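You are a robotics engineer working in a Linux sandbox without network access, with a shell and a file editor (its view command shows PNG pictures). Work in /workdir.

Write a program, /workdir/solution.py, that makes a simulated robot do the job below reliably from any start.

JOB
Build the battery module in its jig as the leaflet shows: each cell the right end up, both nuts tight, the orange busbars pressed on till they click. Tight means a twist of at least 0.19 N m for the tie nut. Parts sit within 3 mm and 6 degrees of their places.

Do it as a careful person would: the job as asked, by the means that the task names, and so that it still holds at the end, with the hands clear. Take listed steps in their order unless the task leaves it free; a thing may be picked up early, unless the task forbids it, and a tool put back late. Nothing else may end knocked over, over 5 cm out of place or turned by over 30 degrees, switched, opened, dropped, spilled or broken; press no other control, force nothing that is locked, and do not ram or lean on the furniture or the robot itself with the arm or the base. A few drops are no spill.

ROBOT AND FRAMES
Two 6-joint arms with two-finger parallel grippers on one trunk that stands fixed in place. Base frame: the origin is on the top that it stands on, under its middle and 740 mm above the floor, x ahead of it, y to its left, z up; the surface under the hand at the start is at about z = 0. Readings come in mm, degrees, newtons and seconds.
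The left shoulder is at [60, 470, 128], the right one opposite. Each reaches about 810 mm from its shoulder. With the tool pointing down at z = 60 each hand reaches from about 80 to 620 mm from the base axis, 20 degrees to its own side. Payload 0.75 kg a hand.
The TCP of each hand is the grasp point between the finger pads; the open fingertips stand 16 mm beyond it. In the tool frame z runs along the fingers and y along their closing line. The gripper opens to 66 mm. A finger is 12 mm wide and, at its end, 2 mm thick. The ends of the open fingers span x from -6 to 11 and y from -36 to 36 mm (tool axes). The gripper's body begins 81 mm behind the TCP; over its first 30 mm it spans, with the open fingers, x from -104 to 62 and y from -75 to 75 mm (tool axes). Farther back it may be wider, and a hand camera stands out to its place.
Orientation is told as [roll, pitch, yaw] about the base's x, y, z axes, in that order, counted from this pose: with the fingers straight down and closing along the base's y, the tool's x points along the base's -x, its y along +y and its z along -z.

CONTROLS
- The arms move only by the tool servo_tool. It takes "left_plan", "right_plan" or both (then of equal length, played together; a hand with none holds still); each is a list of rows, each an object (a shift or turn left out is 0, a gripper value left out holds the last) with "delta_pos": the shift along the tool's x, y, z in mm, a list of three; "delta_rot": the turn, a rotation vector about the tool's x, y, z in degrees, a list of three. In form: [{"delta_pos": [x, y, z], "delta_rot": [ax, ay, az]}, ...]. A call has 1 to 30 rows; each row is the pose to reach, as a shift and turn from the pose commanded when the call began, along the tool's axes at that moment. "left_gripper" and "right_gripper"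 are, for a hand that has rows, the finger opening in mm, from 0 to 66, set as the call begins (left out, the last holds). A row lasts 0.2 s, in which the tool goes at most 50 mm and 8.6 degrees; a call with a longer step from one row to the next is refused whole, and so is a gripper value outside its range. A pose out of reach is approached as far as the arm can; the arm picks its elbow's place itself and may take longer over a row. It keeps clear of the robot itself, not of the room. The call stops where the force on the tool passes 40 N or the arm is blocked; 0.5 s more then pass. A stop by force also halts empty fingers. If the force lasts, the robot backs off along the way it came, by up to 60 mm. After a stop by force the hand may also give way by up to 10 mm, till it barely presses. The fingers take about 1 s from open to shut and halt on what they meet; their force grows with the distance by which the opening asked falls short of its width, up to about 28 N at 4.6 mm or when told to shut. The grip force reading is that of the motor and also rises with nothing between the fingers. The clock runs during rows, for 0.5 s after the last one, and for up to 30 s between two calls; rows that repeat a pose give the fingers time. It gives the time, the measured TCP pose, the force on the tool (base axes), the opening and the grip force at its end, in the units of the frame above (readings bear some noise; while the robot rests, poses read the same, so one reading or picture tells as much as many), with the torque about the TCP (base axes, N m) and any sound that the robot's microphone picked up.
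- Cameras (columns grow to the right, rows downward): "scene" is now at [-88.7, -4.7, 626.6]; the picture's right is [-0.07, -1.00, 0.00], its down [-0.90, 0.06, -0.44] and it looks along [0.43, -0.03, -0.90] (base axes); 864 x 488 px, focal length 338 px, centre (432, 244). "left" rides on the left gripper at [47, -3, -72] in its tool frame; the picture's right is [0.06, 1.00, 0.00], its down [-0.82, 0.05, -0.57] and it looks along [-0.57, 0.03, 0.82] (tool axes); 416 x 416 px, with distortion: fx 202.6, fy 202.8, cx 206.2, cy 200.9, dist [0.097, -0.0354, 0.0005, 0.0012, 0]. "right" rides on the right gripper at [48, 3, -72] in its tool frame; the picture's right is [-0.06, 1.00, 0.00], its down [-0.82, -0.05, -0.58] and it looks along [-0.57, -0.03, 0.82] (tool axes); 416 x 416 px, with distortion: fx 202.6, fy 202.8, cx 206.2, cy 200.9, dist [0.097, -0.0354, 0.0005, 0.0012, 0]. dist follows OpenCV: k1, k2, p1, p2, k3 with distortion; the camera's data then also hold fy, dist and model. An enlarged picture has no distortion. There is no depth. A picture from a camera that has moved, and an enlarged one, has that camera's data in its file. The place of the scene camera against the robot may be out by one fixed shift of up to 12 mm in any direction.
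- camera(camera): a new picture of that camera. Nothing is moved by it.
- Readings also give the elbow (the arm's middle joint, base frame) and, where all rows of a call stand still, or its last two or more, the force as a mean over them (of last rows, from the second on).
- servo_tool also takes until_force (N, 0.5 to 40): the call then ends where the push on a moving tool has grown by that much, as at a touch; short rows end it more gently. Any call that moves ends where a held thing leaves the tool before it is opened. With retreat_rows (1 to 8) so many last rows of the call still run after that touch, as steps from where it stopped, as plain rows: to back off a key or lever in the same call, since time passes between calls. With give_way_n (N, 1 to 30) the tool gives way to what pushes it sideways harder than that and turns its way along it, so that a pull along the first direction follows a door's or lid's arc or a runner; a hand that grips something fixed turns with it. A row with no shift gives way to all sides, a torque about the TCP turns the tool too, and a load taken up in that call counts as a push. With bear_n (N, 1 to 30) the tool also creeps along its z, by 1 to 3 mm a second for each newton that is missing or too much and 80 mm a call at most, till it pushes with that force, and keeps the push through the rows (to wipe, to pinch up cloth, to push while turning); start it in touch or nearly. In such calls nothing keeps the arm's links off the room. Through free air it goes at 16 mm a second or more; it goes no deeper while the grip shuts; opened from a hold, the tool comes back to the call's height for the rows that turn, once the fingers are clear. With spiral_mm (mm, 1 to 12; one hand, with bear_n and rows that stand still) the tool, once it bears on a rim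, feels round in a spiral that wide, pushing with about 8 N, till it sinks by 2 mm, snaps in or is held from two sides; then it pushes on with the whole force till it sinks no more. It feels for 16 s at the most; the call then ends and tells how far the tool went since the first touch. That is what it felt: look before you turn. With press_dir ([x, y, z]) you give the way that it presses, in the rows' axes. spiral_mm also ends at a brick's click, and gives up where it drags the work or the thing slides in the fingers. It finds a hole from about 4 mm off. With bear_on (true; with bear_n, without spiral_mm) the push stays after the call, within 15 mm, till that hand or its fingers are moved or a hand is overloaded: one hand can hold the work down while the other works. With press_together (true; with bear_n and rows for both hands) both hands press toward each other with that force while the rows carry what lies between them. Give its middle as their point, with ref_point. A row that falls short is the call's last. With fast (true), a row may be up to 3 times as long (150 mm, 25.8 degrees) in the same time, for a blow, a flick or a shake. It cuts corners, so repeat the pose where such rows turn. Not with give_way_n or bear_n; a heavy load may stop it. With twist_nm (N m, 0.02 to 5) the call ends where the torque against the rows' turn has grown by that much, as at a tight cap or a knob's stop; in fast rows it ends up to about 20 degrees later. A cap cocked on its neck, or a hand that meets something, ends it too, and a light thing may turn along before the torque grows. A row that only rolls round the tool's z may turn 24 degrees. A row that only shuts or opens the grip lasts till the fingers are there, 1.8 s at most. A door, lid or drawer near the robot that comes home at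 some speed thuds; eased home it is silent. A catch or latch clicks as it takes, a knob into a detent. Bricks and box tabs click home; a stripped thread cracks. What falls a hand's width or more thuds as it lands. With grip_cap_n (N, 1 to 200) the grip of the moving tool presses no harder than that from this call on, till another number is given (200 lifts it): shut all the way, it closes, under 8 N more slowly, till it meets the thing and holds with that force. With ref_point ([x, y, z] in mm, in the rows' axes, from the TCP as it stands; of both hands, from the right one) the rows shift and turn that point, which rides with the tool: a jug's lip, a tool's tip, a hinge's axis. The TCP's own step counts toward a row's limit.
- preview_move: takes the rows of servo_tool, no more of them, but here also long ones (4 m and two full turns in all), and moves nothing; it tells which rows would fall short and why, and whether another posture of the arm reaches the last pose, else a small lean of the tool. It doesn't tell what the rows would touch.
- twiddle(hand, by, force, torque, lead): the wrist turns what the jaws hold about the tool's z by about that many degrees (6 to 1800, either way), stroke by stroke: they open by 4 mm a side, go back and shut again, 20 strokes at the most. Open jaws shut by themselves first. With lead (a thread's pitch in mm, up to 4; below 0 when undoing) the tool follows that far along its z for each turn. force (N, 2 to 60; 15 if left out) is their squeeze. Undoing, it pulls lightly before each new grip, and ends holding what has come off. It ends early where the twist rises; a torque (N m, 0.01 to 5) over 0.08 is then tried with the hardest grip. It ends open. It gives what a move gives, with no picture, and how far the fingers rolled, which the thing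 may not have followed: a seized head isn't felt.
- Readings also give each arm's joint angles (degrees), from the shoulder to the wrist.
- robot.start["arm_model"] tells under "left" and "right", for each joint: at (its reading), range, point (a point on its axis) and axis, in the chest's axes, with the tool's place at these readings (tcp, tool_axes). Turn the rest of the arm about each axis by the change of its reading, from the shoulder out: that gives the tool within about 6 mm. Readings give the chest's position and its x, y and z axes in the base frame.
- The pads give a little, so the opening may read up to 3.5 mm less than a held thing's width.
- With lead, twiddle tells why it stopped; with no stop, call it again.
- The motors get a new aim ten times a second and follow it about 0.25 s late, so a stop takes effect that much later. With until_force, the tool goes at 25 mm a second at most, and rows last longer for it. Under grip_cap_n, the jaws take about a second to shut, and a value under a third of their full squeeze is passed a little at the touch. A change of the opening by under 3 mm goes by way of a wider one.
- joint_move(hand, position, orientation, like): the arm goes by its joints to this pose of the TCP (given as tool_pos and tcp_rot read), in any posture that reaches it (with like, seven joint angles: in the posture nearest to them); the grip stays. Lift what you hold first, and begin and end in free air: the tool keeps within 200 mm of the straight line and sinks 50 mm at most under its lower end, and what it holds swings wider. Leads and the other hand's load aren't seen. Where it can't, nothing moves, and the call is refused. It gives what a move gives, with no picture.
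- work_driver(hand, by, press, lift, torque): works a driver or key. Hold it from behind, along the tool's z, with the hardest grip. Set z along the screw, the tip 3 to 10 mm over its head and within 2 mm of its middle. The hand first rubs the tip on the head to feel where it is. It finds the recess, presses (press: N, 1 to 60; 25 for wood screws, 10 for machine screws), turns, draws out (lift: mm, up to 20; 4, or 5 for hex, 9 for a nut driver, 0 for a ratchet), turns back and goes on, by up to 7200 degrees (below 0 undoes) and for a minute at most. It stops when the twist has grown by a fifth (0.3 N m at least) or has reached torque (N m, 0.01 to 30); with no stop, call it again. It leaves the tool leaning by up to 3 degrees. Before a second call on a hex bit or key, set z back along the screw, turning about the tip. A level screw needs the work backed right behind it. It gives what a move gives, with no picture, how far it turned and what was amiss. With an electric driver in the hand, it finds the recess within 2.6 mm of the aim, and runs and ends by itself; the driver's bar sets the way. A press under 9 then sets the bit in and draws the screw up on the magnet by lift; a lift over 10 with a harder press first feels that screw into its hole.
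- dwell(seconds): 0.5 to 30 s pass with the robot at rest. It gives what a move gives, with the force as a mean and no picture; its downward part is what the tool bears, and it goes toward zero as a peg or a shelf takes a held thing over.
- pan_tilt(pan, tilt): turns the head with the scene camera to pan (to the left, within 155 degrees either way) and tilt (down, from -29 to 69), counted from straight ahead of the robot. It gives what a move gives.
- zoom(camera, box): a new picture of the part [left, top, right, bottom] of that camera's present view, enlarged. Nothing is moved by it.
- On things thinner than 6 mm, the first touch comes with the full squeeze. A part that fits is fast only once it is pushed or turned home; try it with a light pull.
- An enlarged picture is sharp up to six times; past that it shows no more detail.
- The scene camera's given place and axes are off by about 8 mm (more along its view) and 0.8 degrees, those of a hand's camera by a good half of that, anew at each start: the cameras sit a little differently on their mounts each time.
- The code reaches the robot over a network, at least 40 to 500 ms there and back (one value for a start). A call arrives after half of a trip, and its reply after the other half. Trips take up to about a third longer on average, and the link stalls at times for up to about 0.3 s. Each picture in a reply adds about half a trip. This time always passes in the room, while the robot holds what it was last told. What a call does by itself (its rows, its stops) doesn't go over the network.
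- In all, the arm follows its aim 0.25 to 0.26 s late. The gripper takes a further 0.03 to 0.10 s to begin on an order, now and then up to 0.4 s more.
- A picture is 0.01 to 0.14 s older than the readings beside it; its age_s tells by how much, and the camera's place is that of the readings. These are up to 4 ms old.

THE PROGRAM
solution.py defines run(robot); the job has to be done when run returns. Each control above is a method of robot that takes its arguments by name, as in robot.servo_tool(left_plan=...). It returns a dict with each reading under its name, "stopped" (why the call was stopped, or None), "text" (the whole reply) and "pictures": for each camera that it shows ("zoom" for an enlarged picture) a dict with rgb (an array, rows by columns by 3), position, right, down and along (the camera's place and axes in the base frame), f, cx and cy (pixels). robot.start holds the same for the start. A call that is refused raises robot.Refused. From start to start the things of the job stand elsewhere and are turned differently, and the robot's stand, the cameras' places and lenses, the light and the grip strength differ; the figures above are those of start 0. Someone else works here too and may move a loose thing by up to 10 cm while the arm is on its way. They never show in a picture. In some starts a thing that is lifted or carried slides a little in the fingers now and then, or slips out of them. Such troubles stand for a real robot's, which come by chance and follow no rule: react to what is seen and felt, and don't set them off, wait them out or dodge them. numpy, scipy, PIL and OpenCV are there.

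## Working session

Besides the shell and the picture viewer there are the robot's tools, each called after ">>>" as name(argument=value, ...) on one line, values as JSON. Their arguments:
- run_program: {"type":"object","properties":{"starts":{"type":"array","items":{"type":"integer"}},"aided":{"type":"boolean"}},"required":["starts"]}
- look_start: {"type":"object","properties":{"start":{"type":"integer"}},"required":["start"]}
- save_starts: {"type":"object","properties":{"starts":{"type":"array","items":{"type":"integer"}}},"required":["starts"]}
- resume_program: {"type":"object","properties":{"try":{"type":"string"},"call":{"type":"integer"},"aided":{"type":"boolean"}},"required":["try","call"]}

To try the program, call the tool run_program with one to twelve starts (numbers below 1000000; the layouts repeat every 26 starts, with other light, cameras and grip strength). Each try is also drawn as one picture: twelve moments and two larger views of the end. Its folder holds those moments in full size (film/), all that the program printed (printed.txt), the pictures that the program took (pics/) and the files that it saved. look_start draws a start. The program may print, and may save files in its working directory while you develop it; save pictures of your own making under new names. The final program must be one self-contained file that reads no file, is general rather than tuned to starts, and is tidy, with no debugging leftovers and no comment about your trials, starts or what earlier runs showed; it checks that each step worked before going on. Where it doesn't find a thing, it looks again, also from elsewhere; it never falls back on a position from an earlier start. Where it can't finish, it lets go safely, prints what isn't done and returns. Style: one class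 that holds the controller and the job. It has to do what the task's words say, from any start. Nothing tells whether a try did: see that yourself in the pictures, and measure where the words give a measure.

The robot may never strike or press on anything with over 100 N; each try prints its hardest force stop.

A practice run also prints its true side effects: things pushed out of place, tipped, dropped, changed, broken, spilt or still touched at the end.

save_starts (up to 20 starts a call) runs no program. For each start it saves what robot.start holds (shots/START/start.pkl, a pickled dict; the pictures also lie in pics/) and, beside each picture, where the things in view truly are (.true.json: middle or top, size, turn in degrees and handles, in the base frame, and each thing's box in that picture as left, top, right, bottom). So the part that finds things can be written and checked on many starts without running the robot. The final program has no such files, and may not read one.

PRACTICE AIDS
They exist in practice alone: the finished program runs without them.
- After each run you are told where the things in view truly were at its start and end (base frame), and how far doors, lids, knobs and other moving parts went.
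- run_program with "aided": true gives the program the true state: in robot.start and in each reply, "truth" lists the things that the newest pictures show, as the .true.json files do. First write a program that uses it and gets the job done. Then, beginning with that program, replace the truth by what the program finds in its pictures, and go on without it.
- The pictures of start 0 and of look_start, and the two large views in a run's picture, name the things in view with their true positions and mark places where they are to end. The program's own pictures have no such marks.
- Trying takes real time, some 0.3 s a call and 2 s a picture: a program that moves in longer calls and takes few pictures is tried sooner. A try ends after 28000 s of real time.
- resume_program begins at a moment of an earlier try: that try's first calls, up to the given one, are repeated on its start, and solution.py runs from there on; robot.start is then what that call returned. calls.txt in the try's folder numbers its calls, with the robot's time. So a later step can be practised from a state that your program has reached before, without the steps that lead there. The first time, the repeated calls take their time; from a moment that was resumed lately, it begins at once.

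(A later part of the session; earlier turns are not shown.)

```bash
cd /workdir; cat src/a_geom.py src/b_vision.py src/b2_fit.py
```

```text
"""Builds the battery module in its jig, in the leaflet's order.

Every part has a model of its edges.  One Kalman filter holds the poses of the parts and the errors
of the arms and cameras, and each picture corrects it by matching those edges.  The arms are steered
joint by joint, with a lead that takes up their friction.  Lengths are in mm, angles in degrees.
"""
from collections import Counter
from types import SimpleNamespace as Record

import cv2
import numpy as np
from scipy.spatial import ConvexHull
from scipy.spatial.transform import Rotation

X, Y, Z = np.eye(3)
DOWN = np.diag([-1.0, 1.0, -1.0])  # the tool's axes at roll = pitch = yaw = 0
RAD = np.pi / 180


# ---------------------------------------------------------------- poses (4 x 4 matrices)

def norm(v):
    return float(np.linalg.norm(v))


def skew(v):
    return np.array([[0, -v[2], v[1]], [v[2], 0, -v[0]], [-v[1], v[0], 0.0]])


def rot(vector):
    angle = norm(vector)
    K = skew(vector) / max(angle, 1e-12)
    return np.eye(3) + np.sin(angle * RAD) * K + (1 - np.cos(angle * RAD)) * K @ K


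def pose(at=(0, 0, 0), axes=None, yaw=0.0):
    T = np.eye(4)
    T[:3, :3] = rot(yaw * Z) if axes is None else axes
    T[:3, 3] = at
    return T


def inv(T):
    return pose(-T[:3, :3].T @ T[:3, 3], T[:3, :3].T)


def apply(T, points):
    return np.asarray(points, float) @ T[:3, :3].T + T[:3, 3]


def nudge(T, step):
    """T shifted by step[:3] and turned about its own origin by step[3:], in the outer axes."""
    return pose(T[:3, 3] + step[:3], rot(step[3:]) @ T[:3, :3])


def gap(A, B):
    """The step that nudges B onto A."""
    turn = Rotation.from_matrix(A[:3, :3] @ B[:3, :3].T).as_rotvec(degrees=True)
    return np.r_[A[:3, 3] - B[:3, 3], turn]


def lever(arm):
    """Turns a step about one point into the same step about a point that lies `arm` further."""
    L = np.eye(6)
    L[:3, 3:] = -skew(arm) * RAD
    return L


def turned(R):
    """Turns a step into other axes."""
    return np.kron(np.eye(2), R)


def raised(T, height):
    return pose(T[:3, 3] + height * Z, T[:3, :3])


def heading(v):
    return float(np.degrees(np.arctan2(v[1], v[0])))


def wrap(angle):
    return (angle + 180.0) % 360.0 - 180.0


def lean(T):
    """The angle between the z axis of T and the upright."""
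    return float(np.degrees(np.arccos(np.clip(T[2, 2], -1, 1))))


# ---------------------------------------------------------------- edge models
# A row of a model: point, direction, own side, the face's normal, the other face's normal (only for
# an edge that counts as an outline), tint, the least cosine at which the face can be seen, and whether
# the edge is sure to show.

LIGHT, DARK, RED, WARM, GREEN = range(5)  # what an edge's own side has more of


def edge_rows(points, along, inward, face, other, tint, least=0.12):
    n = len(points)
    vectors = [np.broadcast_to(v, (n, 3)) for v in (points, along, inward, face, other)]
    return np.hstack(vectors + [np.tile([tint, least, 1.0], (n, 1))])


def faint(rows):
    return np.c_[rows[:, :17], np.zeros(len(rows))]


def line(a, b, inward, face, tint, other=(0, 0, 0), step=3.0):
    a, b = np.array(a, float), np.array(b, float)
    n = max(2, round(norm(b - a) / step))
    return edge_rows(a + np.outer((np.arange(n) + 0.5) / n, b - a), (b - a) / norm(b - a), inward, face, other, tint)


def ring(centre, r, tint, n=20, face=Z, rim=False, least=0.12, own=-1):
    """The edge of a disc; as a rim, it counts only where it is the outline of its cylinder."""
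    a = np.arange(n) * 2 * np.pi / n
    out = np.c_[np.cos(a), np.sin(a), 0 * a]
    return edge_rows(np.array(centre) + r * out, np.cross(Z, out), own * out, face, out * rim, tint, least)


def top(x, y, z, tint, sides='xXyY', step=3.0):
    """The edges of a rectangle that faces up; x and X name its low and high side in x."""
    ends = {'x': ((x[0], y[0]), (x[0], y[1]), X), 'X': ((x[1], y[0]), (x[1], y[1]), -X),
            'y': ((x[0], y[0]), (x[1], y[0]), Y), 'Y': ((x[0], y[1]), (x[1], y[1]), -Y)}
    return np.vstack([line((*a, z), (*b, z), inward, Z, tint, step=step) for a, b, inward in map(ends.get, sides)])


def outline(x, y, z, tint, skip='', step=3.0):
    """The outline of a box, without the edges of the faces named in skip."""
    span, axes, names, rows = (x, y, z), np.eye(3), ('xX', 'yY', 'zZ'), []
    for k, i, j in ((0, 1, 2), (1, 2, 0), (2, 0, 1)):
        for a, b in ((0, 0), (0, 1), (1, 0), (1, 1)):
            if names[i][a] not in skip and names[j][b] not in skip:
                ends = [axes[i] * span[i][a] + axes[j] * span[j][b] + axes[k] * end for end in span[k]]
                one, two = axes[i] * (2 * a - 1), axes[j] * (2 * b - 1)
                rows.append(line(*ends, -(one + two), one, tint, two, step))
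    return np.vstack(rows)


def box(x, y, z):
    return np.array([(a, b, c) for a in x for b in y for c in z], float)


def cylinder(x, r, z):
    return np.array([(x + r * np.cos(a), r * np.sin(a), c) for a in np.arange(12) * np.pi / 6 for c in z])


def model(edges, solids, flanks=(), bevel=0.15):
    """Edges, convex solids (as corners), and flanks of upright cylinders as (x, radius, heights, tint)."""
    return Record(rows=np.vstack(edges), flanks=flanks, bevel=bevel, corners=np.vstack(solids),
                  planes=[np.unique(ConvexHull(s).equations.round(5), axis=0) for s in solids])


def hidden(shape, eye, points, grow):
    """Which points lie behind the shape's solids (grown by so many mm), seen from the eye."""
    result = np.zeros(len(points), bool)
    for planes in shape.planes:
        rate = (points - eye) @ planes[:, :3].T
        t = (grow - planes[:, :3] @ eye - planes[:, 3]) / np.where(abs(rate) < 1e-9, 1e-9, rate)
        result |= np.where(rate < 0, t, 0.0).max(1) < np.where(rate >= 0, t, 1.0).min(1)
    return result


def depth_in(shape, points):
    """How deep each point lies in the shape's solids; below zero outside them."""
    return np.max([-(points @ planes[:, :3].T + planes[:, 3]).max(1) for planes in shape.planes], axis=0)


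def facing(shape, eye):
    """Point, direction, own side, tint and sureness of the edge samples that the shape shows to the eye."""
    rows = shape.rows
    sight = eye - rows[:, :3]
    sight /= np.linalg.norm(sight, axis=1, keepdims=True)
    one, two = (sight * rows[:, 9:12]).sum(1), (sight * rows[:, 12:15]).sum(1)
    is_outline = (one * two < 0) & (np.minimum(abs(one), abs(two)) > 0.03)
    found = [rows[np.where(rows[:, 12:15].any(1), is_outline, one > rows[:, 16])]]
    for x, r, heights, tint in shape.flanks:
        away = eye[:2] - (x, 0)
        for side in (-1, 1) if norm(away) > 1.8 * r else ():
            out = rot((heading(away) + side * np.arccos(r / norm(away)) / RAD) * Z)[:, 0]
            found.append(faint(edge_rows(x * X + r * out + np.outer(heights, Z), Z, -out, out, 0.0, tint)))
    rows = np.vstack(found)
    rows = rows[(rows[:, 16] > 0.5) | ~hidden(shape, eye, rows[:, :3], -0.6)]
    return rows[:, :3], rows[:, 3:6], rows[:, 6:9], rows[:, 15].astype(int), rows[:, 17] > 0


# ---------------------------------------------------------------- pictures

def tints(rgb):
    """How light, dark, red, warm and green the colours are."""
    r, g, b = rgb[..., 0], rgb[..., 1], rgb[..., 2]
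    total = r + g + b + 30.0
    light = np.log(total)
    return np.stack([light, -light, 2.5 * (r - g) / total, 2.5 * (r - b) / total, 2.0 * (2 * g - r - b) / total], -1)


def camera_pose(picture):
    axes = np.array([picture[k] for k in ('right', 'down', 'along')], float).T
    return pose(picture['position'], Rotation.from_matrix(axes).as_matrix())


def make_view(picture):
    """A picture without distortion, made ready for matching."""
    rgb = cv2.GaussianBlur(picture['rgb'].astype(np.float32), (0, 0), 0.6)
    return Record(rgb=rgb, tints=tints(rgb), size=np.array(rgb.shape[1::-1]), f=picture['f'],
                  centre=np.array([picture['cx'], picture['cy']]) - 0.5, told=camera_pose(picture))


def project(view, points):
    """Pixels of points that are given in the camera's axes."""
    return points[..., :2] / np.maximum(points[..., 2:], 1.0) * view.f + view.centre


def in_picture(view, points, margin=3):
    pixels = project(view, points)
    return (points[..., 2] > 10) & (pixels > margin).all(-1) & (pixels < view.size - 1 - margin).all(-1)


def frame_around(view, points, most):
    """A box of the view's own shape around points in the camera's axes, enlarging by `most` at the most."""
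    pixels = np.clip(project(view, points), 0, view.size)
    low, high = pixels.min(0), pixels.max(0)
    size = view.size * np.clip(((high - low) / view.size).max(), 1 / most, 1.0)
    corner = np.clip((low + high - size) / 2, 0, view.size - size)
    return [int(v) for v in np.r_[corner, corner + size]]


def edge_normals(view, points, along, inward):
    """Unit normals of edges in the picture, pointing to their own side."""
    pixels = project(view, points)
    step = project(view, points + 0.1 * along) - pixels
    normals = step[:, ::-1] * (1, -1) / (np.linalg.norm(step, axis=1, keepdims=True) + 1e-12)
    return normals * np.sign(((project(view, points + 0.1 * inward) - pixels) * normals).sum(1))[:, None]


def contrast(view, pixels, normals, tint, width):
    """For each set of pixels, how clearly the picture has the expected edges there."""
    def tint_at(spots):
        u = np.clip(np.rint(spots).astype(int), 0, view.size - 1)
        return view.tints[u[..., 1], u[..., 0], tint]
    return np.clip(tint_at(pixels + width * normals) - tint_at(pixels - width * normals), -0.1, 0.3).mean(-1)


def find_edges(view, pixels, normals, tint, reach):
    """Offsets of the three clearest fitting edges along each normal (nan where there is none)."""
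    def colours(spots):
        u = spots.astype(np.float32)
        return cv2.remap(view.rgb, u[..., 0], u[..., 1], cv2.INTER_LINEAR, borderMode=cv2.BORDER_REPLICATE)
    steps = np.arange(-reach - 3.0, reach + 3.1, 0.5)
    spots = pixels[:, None] + normals[:, None] * steps[None, :, None]
    side = normals[:, None, ::-1] * (0.8, -0.8)
    rgb = (colours(spots) + colours(spots + side) + colours(spots - side)) / 3
    own = np.take_along_axis(tints(rgb), tint[:, None, None], 2)[..., 0]
    rise = own[:, 6:] - own[:, :-6]
    peak = np.zeros_like(rise, bool)
    peak[:, 1:-1] = (rise[:, 1:-1] >= rise[:, :-2]) & (rise[:, 1:-1] > rise[:, 2:])
    score = np.where(peak & (rise > 0.08), rise, 0.0)
    best = np.argsort(-score, axis=1)[:, :3]
    strength = np.take_along_axis(score, best, 1)
    # The exact place is where the colour itself changes fastest.
    rows = np.arange(len(pixels))[:, None]
    swing = rgb[rows, best + 6] - rgb[rows, best]
    near = np.clip(best[..., None] + np.arange(-1, 8), 1, len(steps) - 2)
    slope = ((rgb[rows[..., None], near + 1] - rgb[rows[..., None], near - 1]) * swing[:, :, None]).sum(3)
    weight = np.maximum(slope - 0.5 * slope.max(2, keepdims=True), 0.0) + 1e-9
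    return np.where(strength > 0.3 * strength[:, :1], (weight * steps[near]).sum(2) / weight.sum(2), np.nan)


def search_table(view, camera, shape, level, area, yaws, grid=2.0):
    """Places where a shape may stand at a level within an area, best first, as (score, pose)."""
    rows = shape.rows[(abs(shape.rows[:, 5]) < 0.1) & (shape.rows[:, 11] + shape.rows[:, 14] > 0.5) & (shape.rows[:, 17] > 0)]
    rows = rows[np.linspace(0, len(rows) - 1, min(len(rows), 110)).astype(int)]
    pad = int(np.linalg.norm(rows[:, :2], axis=1).max() / grid) + 2
    xs, ys = (np.arange(low - pad * grid, high + pad * grid, grid) for low, high in area)
    nx, ny = len(xs) - 2 * pad, len(ys) - 2 * pad
    layers, slopes = {}, {}

    def slope(height, tint, sector):
        if (height, tint) not in layers:
            points = apply(inv(camera), np.stack(np.meshgrid(xs, ys, [level + height], indexing='ij'), -1)[:, :, 0])
            u = project(view, points).astype(np.float32)
            smooth = cv2.GaussianBlur(view.tints[..., tint], (0, 0), max(0.3, 0.4 * grid * view.f / camera[2, 3]))
            flat = cv2.remap(smooth, u[..., 0], u[..., 1], cv2.INTER_LINEAR, borderMode=cv2.BORDER_REPLICATE)
            layers[height, tint] = np.float32(np.gradient(flat)) * 2 * in_picture(view, points)
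        if (height, tint, sector) not in slopes:
            gx, gy = layers[height, tint]
            c, s = np.float32(np.cos(sector * np.pi / 8)), np.float32(np.sin(sector * np.pi / 8))
            slopes[height, tint, sector] = np.clip(c * gx + s * gy - 0.5 * abs(s * gx - c * gy), -0.05, 0.25)
        return slopes[height, tint, sector]

    best, best_yaw = np.full((nx, ny), -1.0, np.float32), np.zeros((nx, ny))
    for yaw in yaws:
        R, score = rot(yaw * Z), np.zeros((nx, ny), np.float32)
        for row in rows:
            i, j = np.rint((R @ row[:3])[:2] / grid).astype(int) + pad
            score += slope(round(row[2]), int(row[15]), round(heading(R @ row[6:9]) / 22.5) % 16)[i:i + nx, j:j + ny]
        best_yaw[score > best] = yaw
        best = np.maximum(best, score)
    peaks = np.argwhere(best == cv2.dilate(best, np.ones((9, 9), np.uint8)))
    peaks = peaks[np.argsort(-best[tuple(peaks.T)])[:24]]
    return [(best[i, j] / len(rows) / 0.25, pose((xs[i + pad], ys[j + pad], level), yaw=best_yaw[i, j]))
            for i, j in peaks]


def pixel_rates(view, points, origin):
    """How the pixels of a body's points move with a step of the body about its origin."""
    x, y, z = points.T
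    by_point = view.f / z[:, None, None] * np.stack([np.c_[z / z, 0 * z, -x / z], np.c_[0 * z, z / z, -y / z]], 1)
    return np.concatenate([by_point, np.cross((points - origin)[:, None], by_point) * RAD], 2)


def rough_step(view, samples, start, cov):
    """The likely step from start that lays the edges best onto the picture, by a narrowing random search."""
    points, along, inward, tint, _ = (part[::len(part) // 120 + 1] for part in samples)
    points, R = apply(start, points), start[:3, :3]
    normals, pixels = edge_normals(view, points, along @ R.T, inward @ R.T), project(view, points)
    root = np.linalg.cholesky(cov)
    rates = pixel_rates(view, points, start[:3, 3]) @ root
    across = np.einsum('ni,nij->nj', normals, rates)
    power, axes = np.linalg.eigh(across.T @ across / len(points))
    spread, rates = np.sqrt(np.maximum(power, 1e-9)), rates @ axes
    if spread.max() < 1.0:
        return np.zeros(6)
    random = np.random.default_rng(0)
    draws = 1.4 * random.normal(size=(4000 if spread.max() > 5 else 800, 6)) * np.minimum(spread / 3, 1)
    draws[0] = 0
    for width in (4.0, 3.0, 2.5, 2.0, 1.5)[0 if spread.max() > 5 else 2:]:
        moved = pixels + (draws @ rates.reshape(-1, 6).T).reshape(len(draws), -1, 2)
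        best = draws[np.argsort(0.001 * (draws ** 2).sum(1) - contrast(view, moved, normals, tint, width))[:30]]
        jitter = random.normal(size=(900, 6)) * np.minimum(0.5 * width / spread, 0.5)
        draws = np.vstack([best, np.repeat(best, 30, axis=0) + jitter])
    return root @ axes @ best[0]


def fit_pose(view, samples, start, cov, bevel):
    """Fits a body's pose in the camera's axes, given its expected pose and that pose's covariance.

    Gives the step from start, what the picture alone says about that step (information and pull), and
    the share of the sure edge samples that found their edge.  As the light on its bevels makes a body look
    a little fatter or thinner, a common offset of its edges is fitted too.
    """
    points, along, inward, tint, sure = samples
    step, stiffness = rough_step(view, samples, start, cov), np.linalg.inv(cov)
    tolerance = max(1.0, 0.35 * view.f / np.median(apply(start, points)[:, 2]))
    swell = 0.0
    for reach in tolerance * np.array([4.0, 3.0, 2.0, 2.0]):
        T = nudge(start, step)
        seen, R = apply(T, points), T[:3, :3]
        normals = edge_normals(view, seen, along @ R.T, inward @ R.T)
        rates = np.einsum('ni,nij->nj', normals, pixel_rates(view, seen, T[:3, 3]))
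        by_swell = view.f / seen[:, 2]
        offsets = np.nan_to_num(find_edges(view, project(view, seen), normals, tint, reach), nan=99.0)
        offsets += (rates @ step)[:, None]
        for _ in range(4):
            misses = offsets - (rates @ step + by_swell * swell)[:, None]
            nearest = np.arange(len(misses)), abs(misses).argmin(1)
            miss, offset = misses[nearest], offsets[nearest]
            weight = np.maximum(1 - (miss / reach) ** 2, 0) ** 2 * min(1.0, 80 / len(miss)) / (0.5 * tolerance) ** 2
            to_swell = weight * by_swell / (weight @ by_swell ** 2 + 1 / bevel ** 2)
            weighted = weight[:, None] * (rates - np.outer(by_swell, to_swell @ rates))
            information, pull = weighted.T @ rates, weighted.T @ offset
            step = np.linalg.solve(information + stiffness, pull)
            swell = to_swell @ (offset - rates @ step)
    hit, lengthwise = abs(miss) < tolerance, abs(along[:, 0]) > 0.7
    shares = [hit[group].mean() + 0.2 for group in (sure & lengthwise, sure & ~lengthwise) if group.sum() > 5]
    return Record(step=step, information=information, pull=pull, share=min([hit[sure].mean()] + shares),
                  surprise=np.sqrt(step @ stiffness @ step))
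```

```bash
cd /workdir; cat src/c_parts.py src/d_kin.py
```

```text
# ---------------------------------------------------------------- the parts
# A part's origin is under its middle; x runs from the jig's red end to its black end.

JIG_TOP, HOLDER_TOP, SOCKET_FLOOR, SHOULDER, STUD_TOP = 10.0, 22.0, 4.0, 65.0, 93.0
COLUMNS, ROWS, STUDS = (np.arange(6) - 2.5) * 26.0, (-18.0, 18.0), (-106.0, 106.0)
CELL_LENGTH, PLATE_HEIGHT, UPPER_HEIGHT, NUT_HEIGHT, BUSBAR_HEIGHT = 70.0, 42.0, 14.0, 17.0, 24.0
SOCKETS = [(x, y) for x in COLUMNS for y in ROWS]


def jig_model():
    red, black = ((-129.7, -122), (-14, 14), (10, 20.5)), ((122, 129.7), (-14, 14), (10, 20.5))
    edges = [top((-135.2, 135.2), (-51.2, 51.2), JIG_TOP, LIGHT, step=4),
             outline(*red, RED, 'X', 2), outline(*black, DARK, 'x', 2)]
    edges += [ring((x, y, 13.2), 2.1, DARK, 8, least=0.49) for x in (-126, 126) for y in (-42, 42)]
    guides = [box((x - 9, x + 9), y, (10, 20)) for x in (-66, 66) for y in ((-40, -31), (31, 40))]
    return model(edges, [box((-136, 136), (-52, 52), (0, JIG_TOP)), box(*red), box(*black)] + guides)


def lower_model():
    body = (-80, 80), (-30.5, 30.5), (0, HOLDER_TOP)
    red, black = ((-120, -80), (-15, 15), (0, 21)), ((80, 120), (-15, 15), (0, 21))
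    edges = [outline(*body, DARK), outline(*red, RED, 'X', 2), outline(*black, DARK, 'x')]
    for x, y in SOCKETS:
        edges += [ring((x, y, HOLDER_TOP), 12.3, DARK, 14), ring((x, y, 4.1), 4.9, WARM, 8, least=0.88)]
    posts = [cylinder(x, r, z) for x in STUDS for r, z in ((6, (21, SHOULDER)), (3, (SHOULDER, STUD_TOP)))]
    return model(edges, [box(*body), box(*red), box(*black)] + posts)


def upper_model():
    body, tabs = ((-80, 80), (-30.5, 30.5)), ((-120, 120), (-15, 15))
    edges = [top(*body, UPPER_HEIGHT, LIGHT, 'yY'), top((-120, -82), tabs[1], UPPER_HEIGHT, LIGHT, 'xyY'),
             top((82, 120), tabs[1], UPPER_HEIGHT, LIGHT, 'XyY')]
    edges += [top(body[0], y, UPPER_HEIGHT, LIGHT, 'xX') for y in ((-30, -16), (16, 30))]
    edges += [ring((x, y, UPPER_HEIGHT), 5.4, DARK, 12) for x, y in SOCKETS]
    edges += [ring((x, 0, UPPER_HEIGHT), 3.4, DARK, 10) for x in STUDS]
    return model(edges, [box(*body, (0, UPPER_HEIGHT)), box(*tabs, (0, UPPER_HEIGHT))])


def cell_model(plus_up):
    """A cell as it stands; its plus end has a red cap."""
    flank = np.arange(1.5, 69, 2.5)
    cap = flank > 60 if plus_up else flank < 10
    if plus_up:
        edges = [ring((0, 0, 69.3), 10.45, RED, 28, rim=True), ring((0, 0, 69.8), 4.4, LIGHT, 16),
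                 faint(ring((0, 0, 0.5), 10.4, GREEN, 28, -Z, True))]
    else:
        edges = [ring((0, 0, 69.7), 10.45, GREEN, 28, rim=True), ring((0, 0, 70), 8.6, GREEN, 24, own=1),
                 faint(ring((0, 0, 1.3), 10.4, RED, 28, -Z, True))]
    flanks = [(0, 10.5, flank[cap], RED), (0, 10.5, flank[~cap], GREEN)]
    return model(edges, [cylinder(0, 10.5, (0.5, 69.5))], flanks)


def plate_model():
    """The plate has a pink pad on each side."""
    face = (-98.4, 98.4), (-5.5, 5.5), PLATE_HEIGHT - 0.2, LIGHT
    edges = [top(*face, 'yY'), top(*face, 'xX', 1.5)]
    for side in (-1, 1):
        edges += [line((-75, 6 * side, 1.8), (75, 6 * side, 1.8), Z, side * Y, RED)]
        edges += [line((x, 6 * side, 4), (x, 6 * side, 38), -np.sign(x) * X, side * Y, RED, step=2) for x in (-78.3, 78.3)]
    return model(edges, [box((-98.5, 98.5), (-5.6, 5.6), (0, PLATE_HEIGHT))], bevel=1.0)


def nut_model():
    """The nut's knurled body stands on a narrow collar."""
    edges = [ring((0, 0, NUT_HEIGHT - 0.3), 12.7, WARM, 36, rim=True), ring((0, 0, 6.2), 12.7, WARM, 36, -Z, True),
             ring((0, 0, NUT_HEIGHT), 4.2, DARK, 8)]
    solids = [cylinder(0, 12.7, (6, NUT_HEIGHT)), cylinder(0, 7, (0, 6))]
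    return model(edges, solids, [(0, 12.7, np.arange(7.5, 16, 1.5), WARM)])


def busbar_model():
    """The busbar's sheet stands on four pegs and has a handle."""
    sheet, handle = ((-23.9, 23.9), (-26.9, 26.9), (5, 9.7)), ((-6.8, 6.8), (-17.8, 17.8), (9.7, BUSBAR_HEIGHT))
    pegs = box((-17, 17), (-22, 22), (0, 5))
    return model([outline(*sheet, RED, step=2), faint(outline(*handle, RED, 'z'))], [box(*sheet), box(*handle), pegs])


def finger_model(opening):
    """The two wedge-shaped fingers and the hand behind them, in the tool's frame."""
    edges = []
    solids = [box((-30, 33), (-75, 75), (-111, -81)), box((-35, 35), (-40, 40), (-230, -111)),
              box((-104, -35), (-28, 28), (-165, -85))]
    for side in (-1, 1):
        def at(x, y, back):
            return x, side * (opening / 2 + y), 16.0 - back
        edges += [line(at(7.9, 1.8, 0), at(14.9, 16.1, 34), -Z - X, -Z, DARK, step=1.5),
                  line(at(-2.0, 0, 0), at(-14.3, 3.4, 34), side * Y, -Z, DARK, step=1.5),
                  line(at(-1.0, 0, 0), at(6.9, 0, 0), side * Y, -Z, DARK, step=1.0)]
        wedge = [at(x, y, 0) for x in (-2, 7.9) for y in (0, 1.8)]
        wedge += [at(x, y, 52) for x in (-20.8, 18.7) for y in (5.2, 23.6)]
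        solids += [np.array(wedge), np.array([at(x, y, b) for x in (-27, 33) for y in (6, 27) for b in (54, 97)])]
    return model(edges, solids)


def leaflet_model():
    """The leaflet's stand, with its origin in the middle of its foot; it leans back along x."""
    edges = [line((0, -210, 0), (0, 210, 0), X, Z, LIGHT, step=8)]
    edges += [line((3, y, 4), (40, y, 61), -np.sign(y) * Y, Z, LIGHT) for y in (-214, 214)]
    return model(edges, [np.array([(x, y, z) for x, z in ((0, 0), (165, 253), (330, 0)) for y in (-214, 214)])])


def stand_model():
    """The robot's pole and the feet of its arms."""
    feet = [cylinder(60, r, z) + y * Y for y in (-470, 470) for r, z in ((120, (0, 25)), (75, (0, 190)))]
    return model([ring((0, 0, 0), 45, DARK)], [cylinder(0, 50, (0, 20)), cylinder(0, 35, (0, 600))] + feet)


MODELS = dict(leaflet=leaflet_model(), stand=stand_model(), jig=jig_model(), lower=lower_model(), upper=upper_model(),
              plus=cell_model(True), minus=cell_model(False), plate=plate_model(), nut=nut_model(),
              busbar=busbar_model())


def sought(level, yaws, grid, slack, rock, floor=-99.0):
    """A kind of part rests at a level, give or take `slack` mm and `rock` degrees; below `floor` it is hidden."""
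    spin = 20.0 if len(yaws) > 1 else 0.0
    return dict(level=level, yaws=yaws, grid=grid, floor=floor, resting=[30.0, 30.0, slack, rock, rock, spin])


def held(width, opening, pad, top, mass, tilts, spins):
    """The fingers close along the part's y at the height `pad`; the first of the tilts is the best."""
    return dict(width=width, opening=opening, pad=pad, top=top, mass=mass, tilts=tilts, spins=spins)


def fitted(approach, mouth, stages, play, ends=(0,), rest=0.0):
    """Heights over the seat: where the part arrives, where it may catch, where it is lowered to, where it rests.

    At its mouth, the points `ends` along its underside have to be right within `play` mm.
    """
    return dict(approach=approach, mouth=mouth, stages=stages, play=play, keys=box(ends, (0,), (0,)), rest=rest)


ANY_SPIN, TILTS = range(0, 360, 20), (8, 0, 14, 20, 26, 32)
CELL = Record(**sought(4, [0], 1.0, 0.4, 1.0, 28.0), **held(21, 33, 59, CELL_LENGTH, 0.05, TILTS, ANY_SPIN),
              **fitted(82, 18, (11, -2), 0.7))
KINDS = dict(  # in the order in which they are sought
    jig=Record(**sought(0, range(-130, -49, 2), 2.0, 0.2, 0.05)),
    leaflet=Record(**sought(0, range(-30, 31, 2), 4.0, 6.0, 1.0)),
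    lower=Record(**sought(0, range(0, 360, 3), 2.0, 0.2, 0.1), **held(61, 66, 11, HOLDER_TOP, 0.1, (12, 6, 17), (0,)),
                 **fitted(45, 10, (2, -3), 1.0, (-100, 100))),
    upper=Record(**sought(0, range(0, 180, 3), 2.0, 0.2, 0.1), **held(61, 66, 9, UPPER_HEIGHT, 0.05, TILTS, (0, 180)),
                 **fitted(50, 28, (20, 10, -3), 0.8, STUDS)),
    plus=CELL,
    minus=CELL,
    plate=Record(**sought(0, range(0, 180, 3), 2.0, 0.2, 0.2), **held(12, 30, 37, PLATE_HEIGHT, 0.1, TILTS, (0, 180)),
                 **fitted(82, 52, (37, 21), 0.8, (-85, 85))),
    busbar=Record(**sought(5, range(0, 180, 6), 2.0, 1.5, 3.0), **held(36, 47, 18, BUSBAR_HEIGHT, 0, TILTS, (0, 180)),
                  **fitted(30, 5, (-3, -8, -14, -20), 0.8, (-13, 13))),
    nut=Record(**sought(0, [0], 1.0, 0.2, 0.2), **held(26, 38, 11, NUT_HEIGHT, 0, (0,), ANY_SPIN),
               **fitted(40, 14, (3,), 0.8, rest=6.0)))


def places(name, kind, on, spots):
    return [Record(name=name, kind=kind, on=on, seat=pose(spot)) for spot in spots]


LEAFLET = (places('the lower holder', 'lower', 'jig', [JIG_TOP * Z])
           + places('a minus-up cell', 'minus', 'lower', box(COLUMNS[4::-2], ROWS, [SOCKET_FLOOR]))
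           + places('a plus-up cell', 'plus', 'lower', box(COLUMNS[5::-2], ROWS, [SOCKET_FLOOR]))
           + places('the cooling plate', 'plate', 'lower', [HOLDER_TOP * Z])
           + places('the upper holder', 'upper', 'lower', [SHOULDER * Z])
           + places('a tie nut', 'nut', 'upper', box(STUDS[::-1], [0], [UPPER_HEIGHT]))
           + places('a busbar', 'busbar', 'upper', box((-52, 0, 52), [0], [UPPER_HEIGHT - 4.5])))
PITCH, STROKE = 1.0, 170.0  # of the nuts' thread, and of the wrist that turns them
TIGHT = 0.4  # N m as read, which includes the wrist's friction


# ---------------------------------------------------------------- the arms

JOINTS = [0, 1, 3, 4, 5, 6]  # the entries of a joint reading that move
# How far each joint trails its aim, to begin with, by the terms of lag_terms; and how unsure that is.
LAG = np.array([[0, 0, 0.16, 0], [0.09, 0.18, 0.21, 0.1], [0, 0.1, 0.15, 0.05], [0, 0, 0.17, 0], [0, 0, 0.2, 0], [0, 0, 0.2, 0]])
LAG_DOUBT = np.array([[0.05, 0, 0.05, 0], [0.3, 0.05, 0.1, 0.03], [0.3, 0.1, 0.1, 0.03], [0.05, 0.3, 0.05, 0], [0.1, 0.5, 0.05, 0], [0.05, 0, 0.05, 0]])
LEAN_BACK = 14.0  # of the left upper arm, which has a wall behind it
LEAST_BEND = 22.0  # of the elbow
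PAD = np.array([2.5, 0.0, 10.0])  # where the fingers hold, in the tool's frame
WOBBLE = np.array([0.7, 0.7, 0.7, 0.25, 0.25, 0.25])  # the part of the tool's error that changes with the posture
WOBBLE_RANGE = 250.0  # over so long a move it changes
CLEAR_HEIGHT = 125.0  # above everything that stands on the table
AWKWARD = 14.0  # a strain from which on a small part is first brought nearer
TRIES = 6
LEAST_SHARE = 0.5  # of a body's edges that a picture has to show


def make_chain(description, chest, lean_back):
    def column(key):
        return np.array(description[key], float)[JOINTS]
    low, high = column('range').T + [[3.0], [-3.0]]
    low[1:3] = -lean_back, LEAST_BEND
    axes = Rotation.from_matrix(np.array(description['tool_axes']).T).as_matrix()
    return Record(rest=column('at'), low=low, high=high, points=column('point') + chest,
                  axes=column('axis') / np.linalg.norm(column('axis'), axis=1, keepdims=True),
                  tool=pose(np.add(description['tcp'], chest), axes))


def forward(chain, q):
    """The tool's pose at these joint angles, and its step for a degree of each joint."""
    T, points, axes = np.eye(4), [], []
    for point, axis, angle in zip(chain.points, chain.axes, q - chain.rest):
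        points.append(apply(T, point))
        axes.append(T[:3, :3] @ axis)
        R = rot(axis * angle)
        T = T @ pose(point - R @ point, R)
    T = T @ chain.tool
    return T, np.c_[np.cross(axes, T[:3, 3] - points) * RAD, axes].T


def lag_terms(chain, q, ways, mass):
    """What a joint's lag is made of: a constant, the weight it bears, and friction, which grows with that weight."""
    T, rates = forward(chain, q)
    weight = sum(share * (lever(-back * T[:3, 2]) @ rates)[2] for share, back in ((0.3, 200), (1.0, 110), (mass, 0)))
    weight = weight / (100 * RAD) - 1.2 * np.sin((q[1] + 11.3) * RAD) * (np.arange(6) == 1)
    return np.c_[np.ones(6), weight, ways, ways * abs(weight)]


def inverse(chain, goal, q):
    """Joint angles near q that bring the tool as near to the goal as the joints' ranges let it come."""
    for _ in range(25):
        T, rates = forward(chain, q)
        miss, free = gap(goal, T), np.ones(6, bool)
        for _ in range(2):
            step = np.linalg.solve((rates * free).T @ (rates * free) + 1e-3 * np.eye(6), (rates * free).T @ miss)
            free &= ~((q <= chain.low) & (step < 0) | (q >= chain.high) & (step > 0))
        q = np.clip(q + step / max(1.0, abs(step).max() / 15), chain.low, chain.high)
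        if abs(step).max() < 2e-3:
            break
    return q


def posture(chain, goal):
    """Joint angles for a goal, with the elbow up and the wrist not flipped."""
    q = np.array([0.0, 15.0, 80.0, 0.0, 85.0, 0.0])
    now, wanted = (heading(apply(T, -200 * Z) - chain.points[0]) for T in (forward(chain, q)[0], goal))
    q[0] = wrap(wanted - now) * chain.axes[0, 2]
    T, rates = forward(chain, q)
    q[5] = wrap(heading(goal[:3, 1]) - heading(T[:3, 1])) * rates[5, 5]
    return inverse(chain, goal, np.clip(q, chain.low, chain.high))


def straight(chain, q, goal, pace):
    """Joint angles along a straight move, `pace` mm apart at most."""
    start = forward(chain, q)[0]
    step, path = gap(goal, start), [q]
    count = int(max(norm(step[:3]) / pace, norm(step[3:]) / 4)) + 1
    for share in np.arange(1, count + 1) / count:
        path.append(inverse(chain, nudge(start, share * step), path[-1]))
    return path[1:]


def swing(chain, start, end, underside):
    """Joint angles along a free move on which the points `underside` sink no lower than at its ends."""
    def lowest(T):
        return apply(T, underside)[:, 2].min()
    A, B = forward(chain, start)[0], forward(chain, end)[0]
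    count = int(max(norm(A[:3, 3] - B[:3, 3]) / 30, abs(end - start).max() / 6)) + 1
    path = []
    for share in np.arange(1, count + 1) / count:
        q = start + share * (end - start)
        T = forward(chain, q)[0]
        path.append(inverse(chain, raised(T, (1 - share) * lowest(A) + share * lowest(B) - lowest(T)), q))
    return path


def within_steps(chain, aims):
    """The tool's poses for a list of joint aims, with more put in where a row would be too long."""
    poses = [forward(chain, aims[0])[0]]
    for before, after in zip(aims, aims[1:]):
        step = gap(forward(chain, after)[0], poses[-1])
        count = int(max(norm(step[:3]) / 46, norm(step[3:]) / 8)) + 1
        poses += [forward(chain, before + (after - before) * k / count)[0] for k in range(1, count + 1)]
    return poses[1:]


def read_pose(reply, name):
    axes = Rotation.from_euler('xyz', reply[name + '_tcp_rot'], degrees=True).as_matrix() @ DOWN
    return pose(reply[name + '_tool_pos'], axes)


def row(shift=(0, 0, 0), turn=(0, 0, 0)):
    return {'delta_pos': [float(v) for v in shift], 'delta_rot': [float(v) for v in turn]}


def hand_pose(at, yaw, tilt=0.0):
    """The tool at a point with its camera toward yaw; a tilt leans the wrist toward that side."""
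    return pose(at, rot((yaw + 180) * Z) @ DOWN @ rot(-tilt * Y))


def grip_pose(kind, side, tilt):
    """The tool in the frame of a part that it holds.  A nut has to be on the tool's own axis."""
    return hand_pose(KINDS[kind].pad * Z, side, tilt) @ pose(-PAD * (kind != 'nut', 1, 1))


def is_small(part):
    return np.ptp(part.shape.corners[:, 0]) < 60


HAND = np.array([(x, y, -81.0) for x in (-104, -80, -55, -30, 0, 30, 62) for y in (-75, -50, -25, 0, 25, 50, 75)]
                + [(x, y, -60.0) for x in (35, 62) for y in (-15, 15)]
                + [(x, y, z) for x in (-45, 45) for y in (-45, 45) for z in (-130.0, -180.0, -230.0)])
```

```bash
cd /workdir; cat src/e_core.py
```

```text
class Assembler:
    """Estimates where everything is, steers the arms and does the job."""

    def __init__(self, robot):
        self.robot = robot
        self.bodies, self.cov = [], np.zeros((0, 0))
        self.head = self.add_body('scene')
        self.arms = [self.add_arm(name, side) for name, side in (('left', 1), ('right', -1))]
        self.parts, self.spare, self.doubted = [], [], []
        self.todo, self.built, self.placed, self.clicked = list(LEAFLET), {}, None, False
        self.stand = self.add_body('stand')
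        for camera in [self.head] + [arm.camera for arm in self.arms]:
            camera.lens = make_view(robot.start['pictures'][camera.kind])
        self.take_in(robot.start)

    # ------------------------------------------------------------ the filter
    # A body has a pose T in its parent's frame and six entries in the filter: a shift and a turn.

    def add_body(self, kind, parent=None, T=None, doubt=np.zeros(6)):
        size = len(self.cov)
        body = Record(kind=kind, slot=slice(size, size + 6), shape=MODELS.get(kind), arm=None, floor=-99.0)
        self.bodies.append(body)
        self.cov = np.pad(self.cov, (0, 6))
        self.put(body, parent, np.eye(4) if T is None else T, doubt)
        return body

    def add_arm(self, name, side):
        start = self.robot.start
        chain = make_chain(start['arm_model'][name], start['chest position'], LEAN_BACK if side > 0 else 60.0)
        arm = Record(name=name, side=side, chain=chain, q=chain.rest, aim=chain.rest, load=None, opening=None,
                     parked=False, stopped=True,
                     lag=LAG.copy(), lag_cov=np.array([np.diag(doubt ** 2) for doubt in LAG_DOUBT]), offsets=np.zeros(6))
        arm.sense = np.sign(chain.axes[5] @ chain.tool[:3, 2])  # of the last joint, about the tool's z
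        arm.base = self.add_body('base', doubt=[1.0, 1.0, 1.0, 0.1, 0.1, 0.1])
        arm.joints = self.add_body('joints', arm.base, doubt=np.full(6, 1.5))
        arm.joints.arm = arm
        arm.tool = self.add_body('tool', arm.joints, doubt=WOBBLE)
        arm.fingers = self.add_body('fingers', arm.tool)
        arm.mount = inv(read_pose(start, name)) @ camera_pose(start['pictures'][name])
        arm.camera = self.add_body(name, arm.tool, arm.mount, [4.5, 4.5, 5.0, 0.6, 0.6, 0.6])
        return arm

    def put(self, body, parent, T, doubt):
        """Forgets what was known about a body's pose and begins anew."""
        body.parent, body.T = parent, T
        self.cov[body.slot] = self.cov[:, body.slot] = 0.0
        self.loosen(body, doubt)

    def loosen(self, body, doubt, pivot=None):
        """The body may have moved by so much, turning about a point of its parent's frame or about its origin."""
        rates = np.eye(6) if pivot is None else lever(body.T[:3, 3] - pivot)
        self.cov[body.slot, body.slot] += rates @ np.diag(np.square(doubt)) @ rates.T

    def locate(self, body):
        """A body's pose in the base frame, and its step for each entry of the filter."""
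        if body is None:
            return np.eye(4), np.zeros((6, len(self.cov)))
        outer, rates = self.locate(body.parent)
        inner, own = forward(body.arm.chain, body.arm.q + body.arm.offsets) if body.arm else (body.T, np.eye(6))
        T = outer @ inner
        rates = lever(T[:3, 3] - outer[:3, 3]) @ rates
        rates[:, body.slot] += turned(outer[:3, :3]) @ own
        return T, rates

    def where(self, body):
        return self.locate(body)[0]

    def between(self, frame, body):
        """Like locate, but in the frame of another body."""
        (A, by_frame), (B, by_body) = self.locate(frame), self.locate(body)
        return inv(A) @ B, turned(A[:3, :3].T) @ (by_body - lever(B[:3, 3] - A[:3, 3]) @ by_frame)

    def hand_over(self, body, parent):
        """From now on the body moves with another parent."""
        T, rates = self.between(parent, body)
        change = np.eye(len(self.cov))
        change[body.slot] = rates
        body.parent, body.T, self.cov = parent, T, change @ self.cov @ change.T

    def correct(self, rates, information, pull, noise):
        """Takes in a measurement of six values that change with the filter's entries at these rates."""
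        shared = self.cov @ rates.T
        gain = shared @ np.linalg.inv(np.eye(6) + information @ (rates @ shared + noise))
        self.cov = self.cov - gain @ information @ shared.T
        self.cov = (self.cov + self.cov.T) / 2
        for body, step in zip(self.bodies, (gain @ pull).reshape(-1, 6)):
            if body.arm:
                body.arm.offsets = body.arm.offsets + step
            else:
                body.T = nudge(body.T, step)

    def moved_to(self, arm, T, near):
        """Notes a reading of the tool's pose; the part of its error that depends on the posture fades."""
        q = inverse(arm.chain, T, near)
        step = gap(T, forward(arm.chain, arm.q)[0])
        keep = np.exp(-(norm(step[:3]) + 2 * norm(step[3:])) / WOBBLE_RANGE)
        arm.q, arm.tool.T = q, nudge(np.eye(4), keep * gap(arm.tool.T, np.eye(4)))
        self.cov[arm.tool.slot] *= keep
        self.cov[:, arm.tool.slot] *= keep
        self.loosen(arm.tool, WOBBLE * np.sqrt(1 - keep ** 2))

    # ------------------------------------------------------------ seeing

    def picture(self, camera, points=None):
        """A view from a camera, enlarged around the given points of the base frame."""
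        box = [0, 0, *camera.lens.size.tolist()]
        if points is not None:
            box = frame_around(camera.lens, apply(inv(self.where(camera)), points), 5.0 if camera is self.head else 2.0)
        view = make_view(self.robot.zoom(camera=camera.kind, box=box)['pictures']['zoom'])
        view.camera = camera
        for arm in self.arms:
            if arm.camera is camera:
                self.moved_to(arm, view.told @ inv(arm.mount), arm.q)
        return view

    def visible(self, view, body):
        """The edge samples of a body that nothing known hides."""
        camera, T = self.where(view.camera), self.where(body)
        samples = facing(body.shape, apply(inv(T), camera[:3, 3]))
        points = apply(T, samples[0])
        shown = in_picture(view, apply(inv(camera), points)) & (points[:, 2] > body.floor)
        if body.kind == 'plate' and body.parent and body.parent is view.camera.parent:  # seen end-on
            shown &= abs(samples[1][:, 0]) > 0.7
        for other in self.parts + [arm.fingers for arm in self.arms]:
            if other is not body and shown.any():
                inward = inv(self.where(other))
                eye, ends = apply(inward, camera[:3, 3]), apply(inward, points[shown])
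                if other.kind == body.kind == 'busbar':  # an edge does not show against the same colour either
                    ends = 2 * ends - eye
                shown[shown] = ~hidden(other.shape, eye, ends, 1.0)
        return [column[shown] for column in samples]

    def fit(self, view, body, within=None):
        """Looks for a body where it is expected in a view, or only within so many mm and degrees of that."""
        samples = self.visible(view, body)
        if samples[4].sum() < 14:
            return None
        expected, rates = self.between(view.camera, body)
        noise = np.diag(np.square([0.1 + 0.0005 * norm(expected[:3, 3])] * 3 + [0.1] * 3))
        if body.kind == 'plate' and body.parent and body.parent.kind == 'tool':
            blind = [0, 9, 0, 9, 0, 9] if view.camera is self.head else [16, 0, 16, 0, 16, 0]  # side-on or end-on
            noise += turned(expected[:3, :3]) @ np.diag(blind) @ turned(expected[:3, :3]).T
        cov = rates @ self.cov @ rates.T + noise
        if within:
            cov = np.linalg.inv(np.linalg.inv(cov) + np.eye(6) / within ** 2)
        fit = fit_pose(view, samples, expected, cov, body.shape.bevel)
        fit.rates, fit.noise, fit.good = rates, noise, fit.share > LEAST_SHARE and fit.surprise < 5.5
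        self.note_match(view, body, samples, expected, fit, fit.good)  #dev
        return fit

    def match(self, view, body, within=None):
        """Takes in what a view shows of a body: True if seen, False if not there, None if out of sight."""
        fit = self.fit(view, body, within)
        if fit and fit.good:
            self.correct(fit.rates, fit.information, fit.pull, fit.noise)
        return fit and fit.good

    def around(self, part, margin=15.0):
        corners = part.shape.corners
        return apply(self.where(part), box(*np.c_[corners.min(0) - margin, corners.max(0) + margin]))

    def inspect(self, camera, part, points):
        """Whether a picture around some points shows a part; whatever else is near is matched too."""
        near = [other for other in self.parts if other is not part and other.kind != 'leaflet'
                and norm(self.where(other)[:3, 3] - points.mean(0)) < 170]
        landmarks = []
        if camera is self.head:
            self.loosen(camera, [1.5, 1.5, 1.5, 0.1, 0.1, 0.1])
            landmarks = [other for other in near if other.kind in ('jig', 'lower')]
        view = self.picture(camera, points)
        order = landmarks + [part] + [other for other in near if other not in landmarks]
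        return [self.match(view, body) for body in order][len(landmarks)]

    # ------------------------------------------------------------ moving

    def take_in(self, reply):
        self.reply = reply
        self.clicked |= any(word in reply['text'].partition('heard')[2] for word in ('snap', 'click'))
        for arm in self.arms:
            self.moved_to(arm, read_pose(reply, arm.name), np.array(reply[arm.name + '_joint angles'])[JOINTS])
            opening = reply[arm.name + '_grip_width']
            if arm.opening is None or abs(opening - arm.opening) > 0.2:
                arm.opening, arm.fingers.shape = opening, finger_model(opening)

    def call(self, control, **arguments):
        self.take_in(getattr(self.robot, control)(**arguments))
        return self.reply

    def as_read(self, arm, goal):
        """The pose that the arm reads when its tool truly is at the goal."""
        inner = inv(arm.base.T) @ goal @ inv(arm.tool.T)
        chain = Record(**{**vars(arm.chain), 'rest': arm.chain.rest - arm.offsets})
        return chain, inner

    def set_aim(self, arm):
        """Gives the arm a known aim again, about where it stands; rows count from the aim."""
        aim = self.lead(arm, arm.q, np.zeros(6)).clip(arm.chain.low, arm.chain.high)
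        T = forward(arm.chain, aim)[0]
        angles = Rotation.from_matrix(T[:3, :3] @ DOWN).as_euler('xyz', degrees=True)
        self.call('joint_move', hand=arm.name, position=T[:3, 3].tolist(), orientation=angles.tolist(),
                  like=np.insert(arm.q, 2, 0.0).tolist())
        arm.aim, arm.stopped = aim, False

    def play(self, arm, aims, opening=None):
        """Sends joint aims as rows; False if the arm was stopped on the way."""
        poses = within_steps(arm.chain, [arm.aim] + aims)
        start = forward(arm.chain, arm.aim)[0]
        grip = {} if opening is None else {arm.name + '_gripper': float(opening)}
        for first in range(0, len(poses), 20):
            steps = [gap(inv(start) @ T, np.eye(4)) for T in poses[first:first + 20]]
            if not self.servo(arm, [row(step[:3], step[3:]) for step in steps], **grip):
                return False
            start = start @ nudge(np.eye(4), steps[-1])
        arm.aim = aims[-1]
        return True

    def servo(self, arm, rows, **options):
        """One call of rows; after a stop, the arm's aim is where it stands."""
        stopped = self.call('servo_tool', **{arm.name + '_plan': rows}, **options)['stopped']
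        if stopped:
            arm.aim, arm.stopped = arm.q, True
        return not stopped

    def roll(self, arm, angle, **options):
        """Turns the tool about its z with the last joint alone; False if it was stopped."""
        aim, count = arm.aim + arm.sense * angle * np.eye(6)[5], int(abs(angle) / 20) + 1
        rows = [row(turn=angle * min(k / count, 1.0) * Z) for k in range(1, count + 2)]
        done = self.servo(arm, rows, **options)
        arm.aim = aim if done else arm.aim
        return done

    def lag_terms(self, arm, q, ways):
        return lag_terms(arm.chain, q, ways, KINDS[arm.load.kind].mass if arm.load else 0.0)

    def lead(self, arm, q, ways):
        """The aim at which joints that move these ways come to rest at q."""
        return q + (self.lag_terms(arm, q, ways) * arm.lag).sum(1)

    def follow(self, arm, path, opening=None, free=True):
        """Leads each joint along a path by as much as it trails; free moves also teach how much that is."""
        start, steps, arm.parked = arm.q, np.diff([arm.q] + path, axis=0), False
        ways = np.clip(steps * len(path) / 0.08, -1, 1)
        aims = [self.lead(arm, q, way) for q, way in zip([start] + path, [ways[0], *ways])]
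        done = self.play(arm, aims + aims[-1:], opening)
        self.note_move(arm, start, path[-1], ways[-1], free)  #dev
        if free and (not done or abs(path[-1] - arm.q).max() > 6):
            arm.stopped = True
            raise RuntimeError(f'the {arm.name} arm did not get where it was sent')
        if free:
            terms = self.lag_terms(arm, arm.q, ways[-1])
            for lag, cov, term, miss in zip(arm.lag, arm.lag_cov, terms, path[-1] - arm.q):
                cov[0, 0] += 0.05 ** 2
                gain = cov @ term / (term @ cov @ term + 0.18 ** 2) * abs(term[2])
                lag += gain * np.clip(miss, -1.0, 1.0)
                cov -= np.outer(gain, term @ cov)

    def move(self, arm, goal, pace=20.0, free=True):
        """A straight move of the tool; one that is not free may touch something."""
        chain, inner = self.as_read(arm, goal)
        self.follow(arm, straight(chain, arm.q, inner, pace), free=free)

    def lift(self, arm, height):
        """Up and out of touch."""
        self.move(arm, raised(self.where(arm.tool), height), 8.0, free=False)

    def settle(self, arm, goal, points, tolerance):
        """Moves again until some points of the tool's frame are where the goal has them."""
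        for _ in range(8):
            miss = apply(self.where(arm.tool), points) - apply(goal, points)
            if np.linalg.norm(miss * (1, 1, 0.35), axis=1).max() < tolerance:
                return
            self.move(arm, goal)

    def travel(self, arm, goal, opening=None):
        """Up, across above everything on the table, and down."""
        if arm.stopped:
            self.set_aim(arm)
        chain, inner = self.as_read(arm, goal)
        load = [apply(arm.load.T, arm.load.shape.corners)] if arm.load else []
        points = np.vstack([arm.fingers.shape.corners] + load)

        def above(T):
            return raised(T, max(0.0, CLEAR_HEIGHT - apply(T, points)[:, 2].min()))
        up = straight(chain, arm.q, above(forward(chain, arm.q)[0]), 25.0)
        over = posture(chain, above(inner))
        self.follow(arm, up + swing(chain, up[-1], over, points) + straight(chain, over, inner, 20.0), opening)

    def grip(self, arm, opening):
        self.play(arm, [arm.aim] * (5 if opening == 0 else 3), opening)

    def park(self, but=None):
        for arm in self.arms:
            if arm is not but and not arm.parked:
                self.travel(arm, hand_pose((330, 440 * arm.side, 230), 180))
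                arm.parked = True
```

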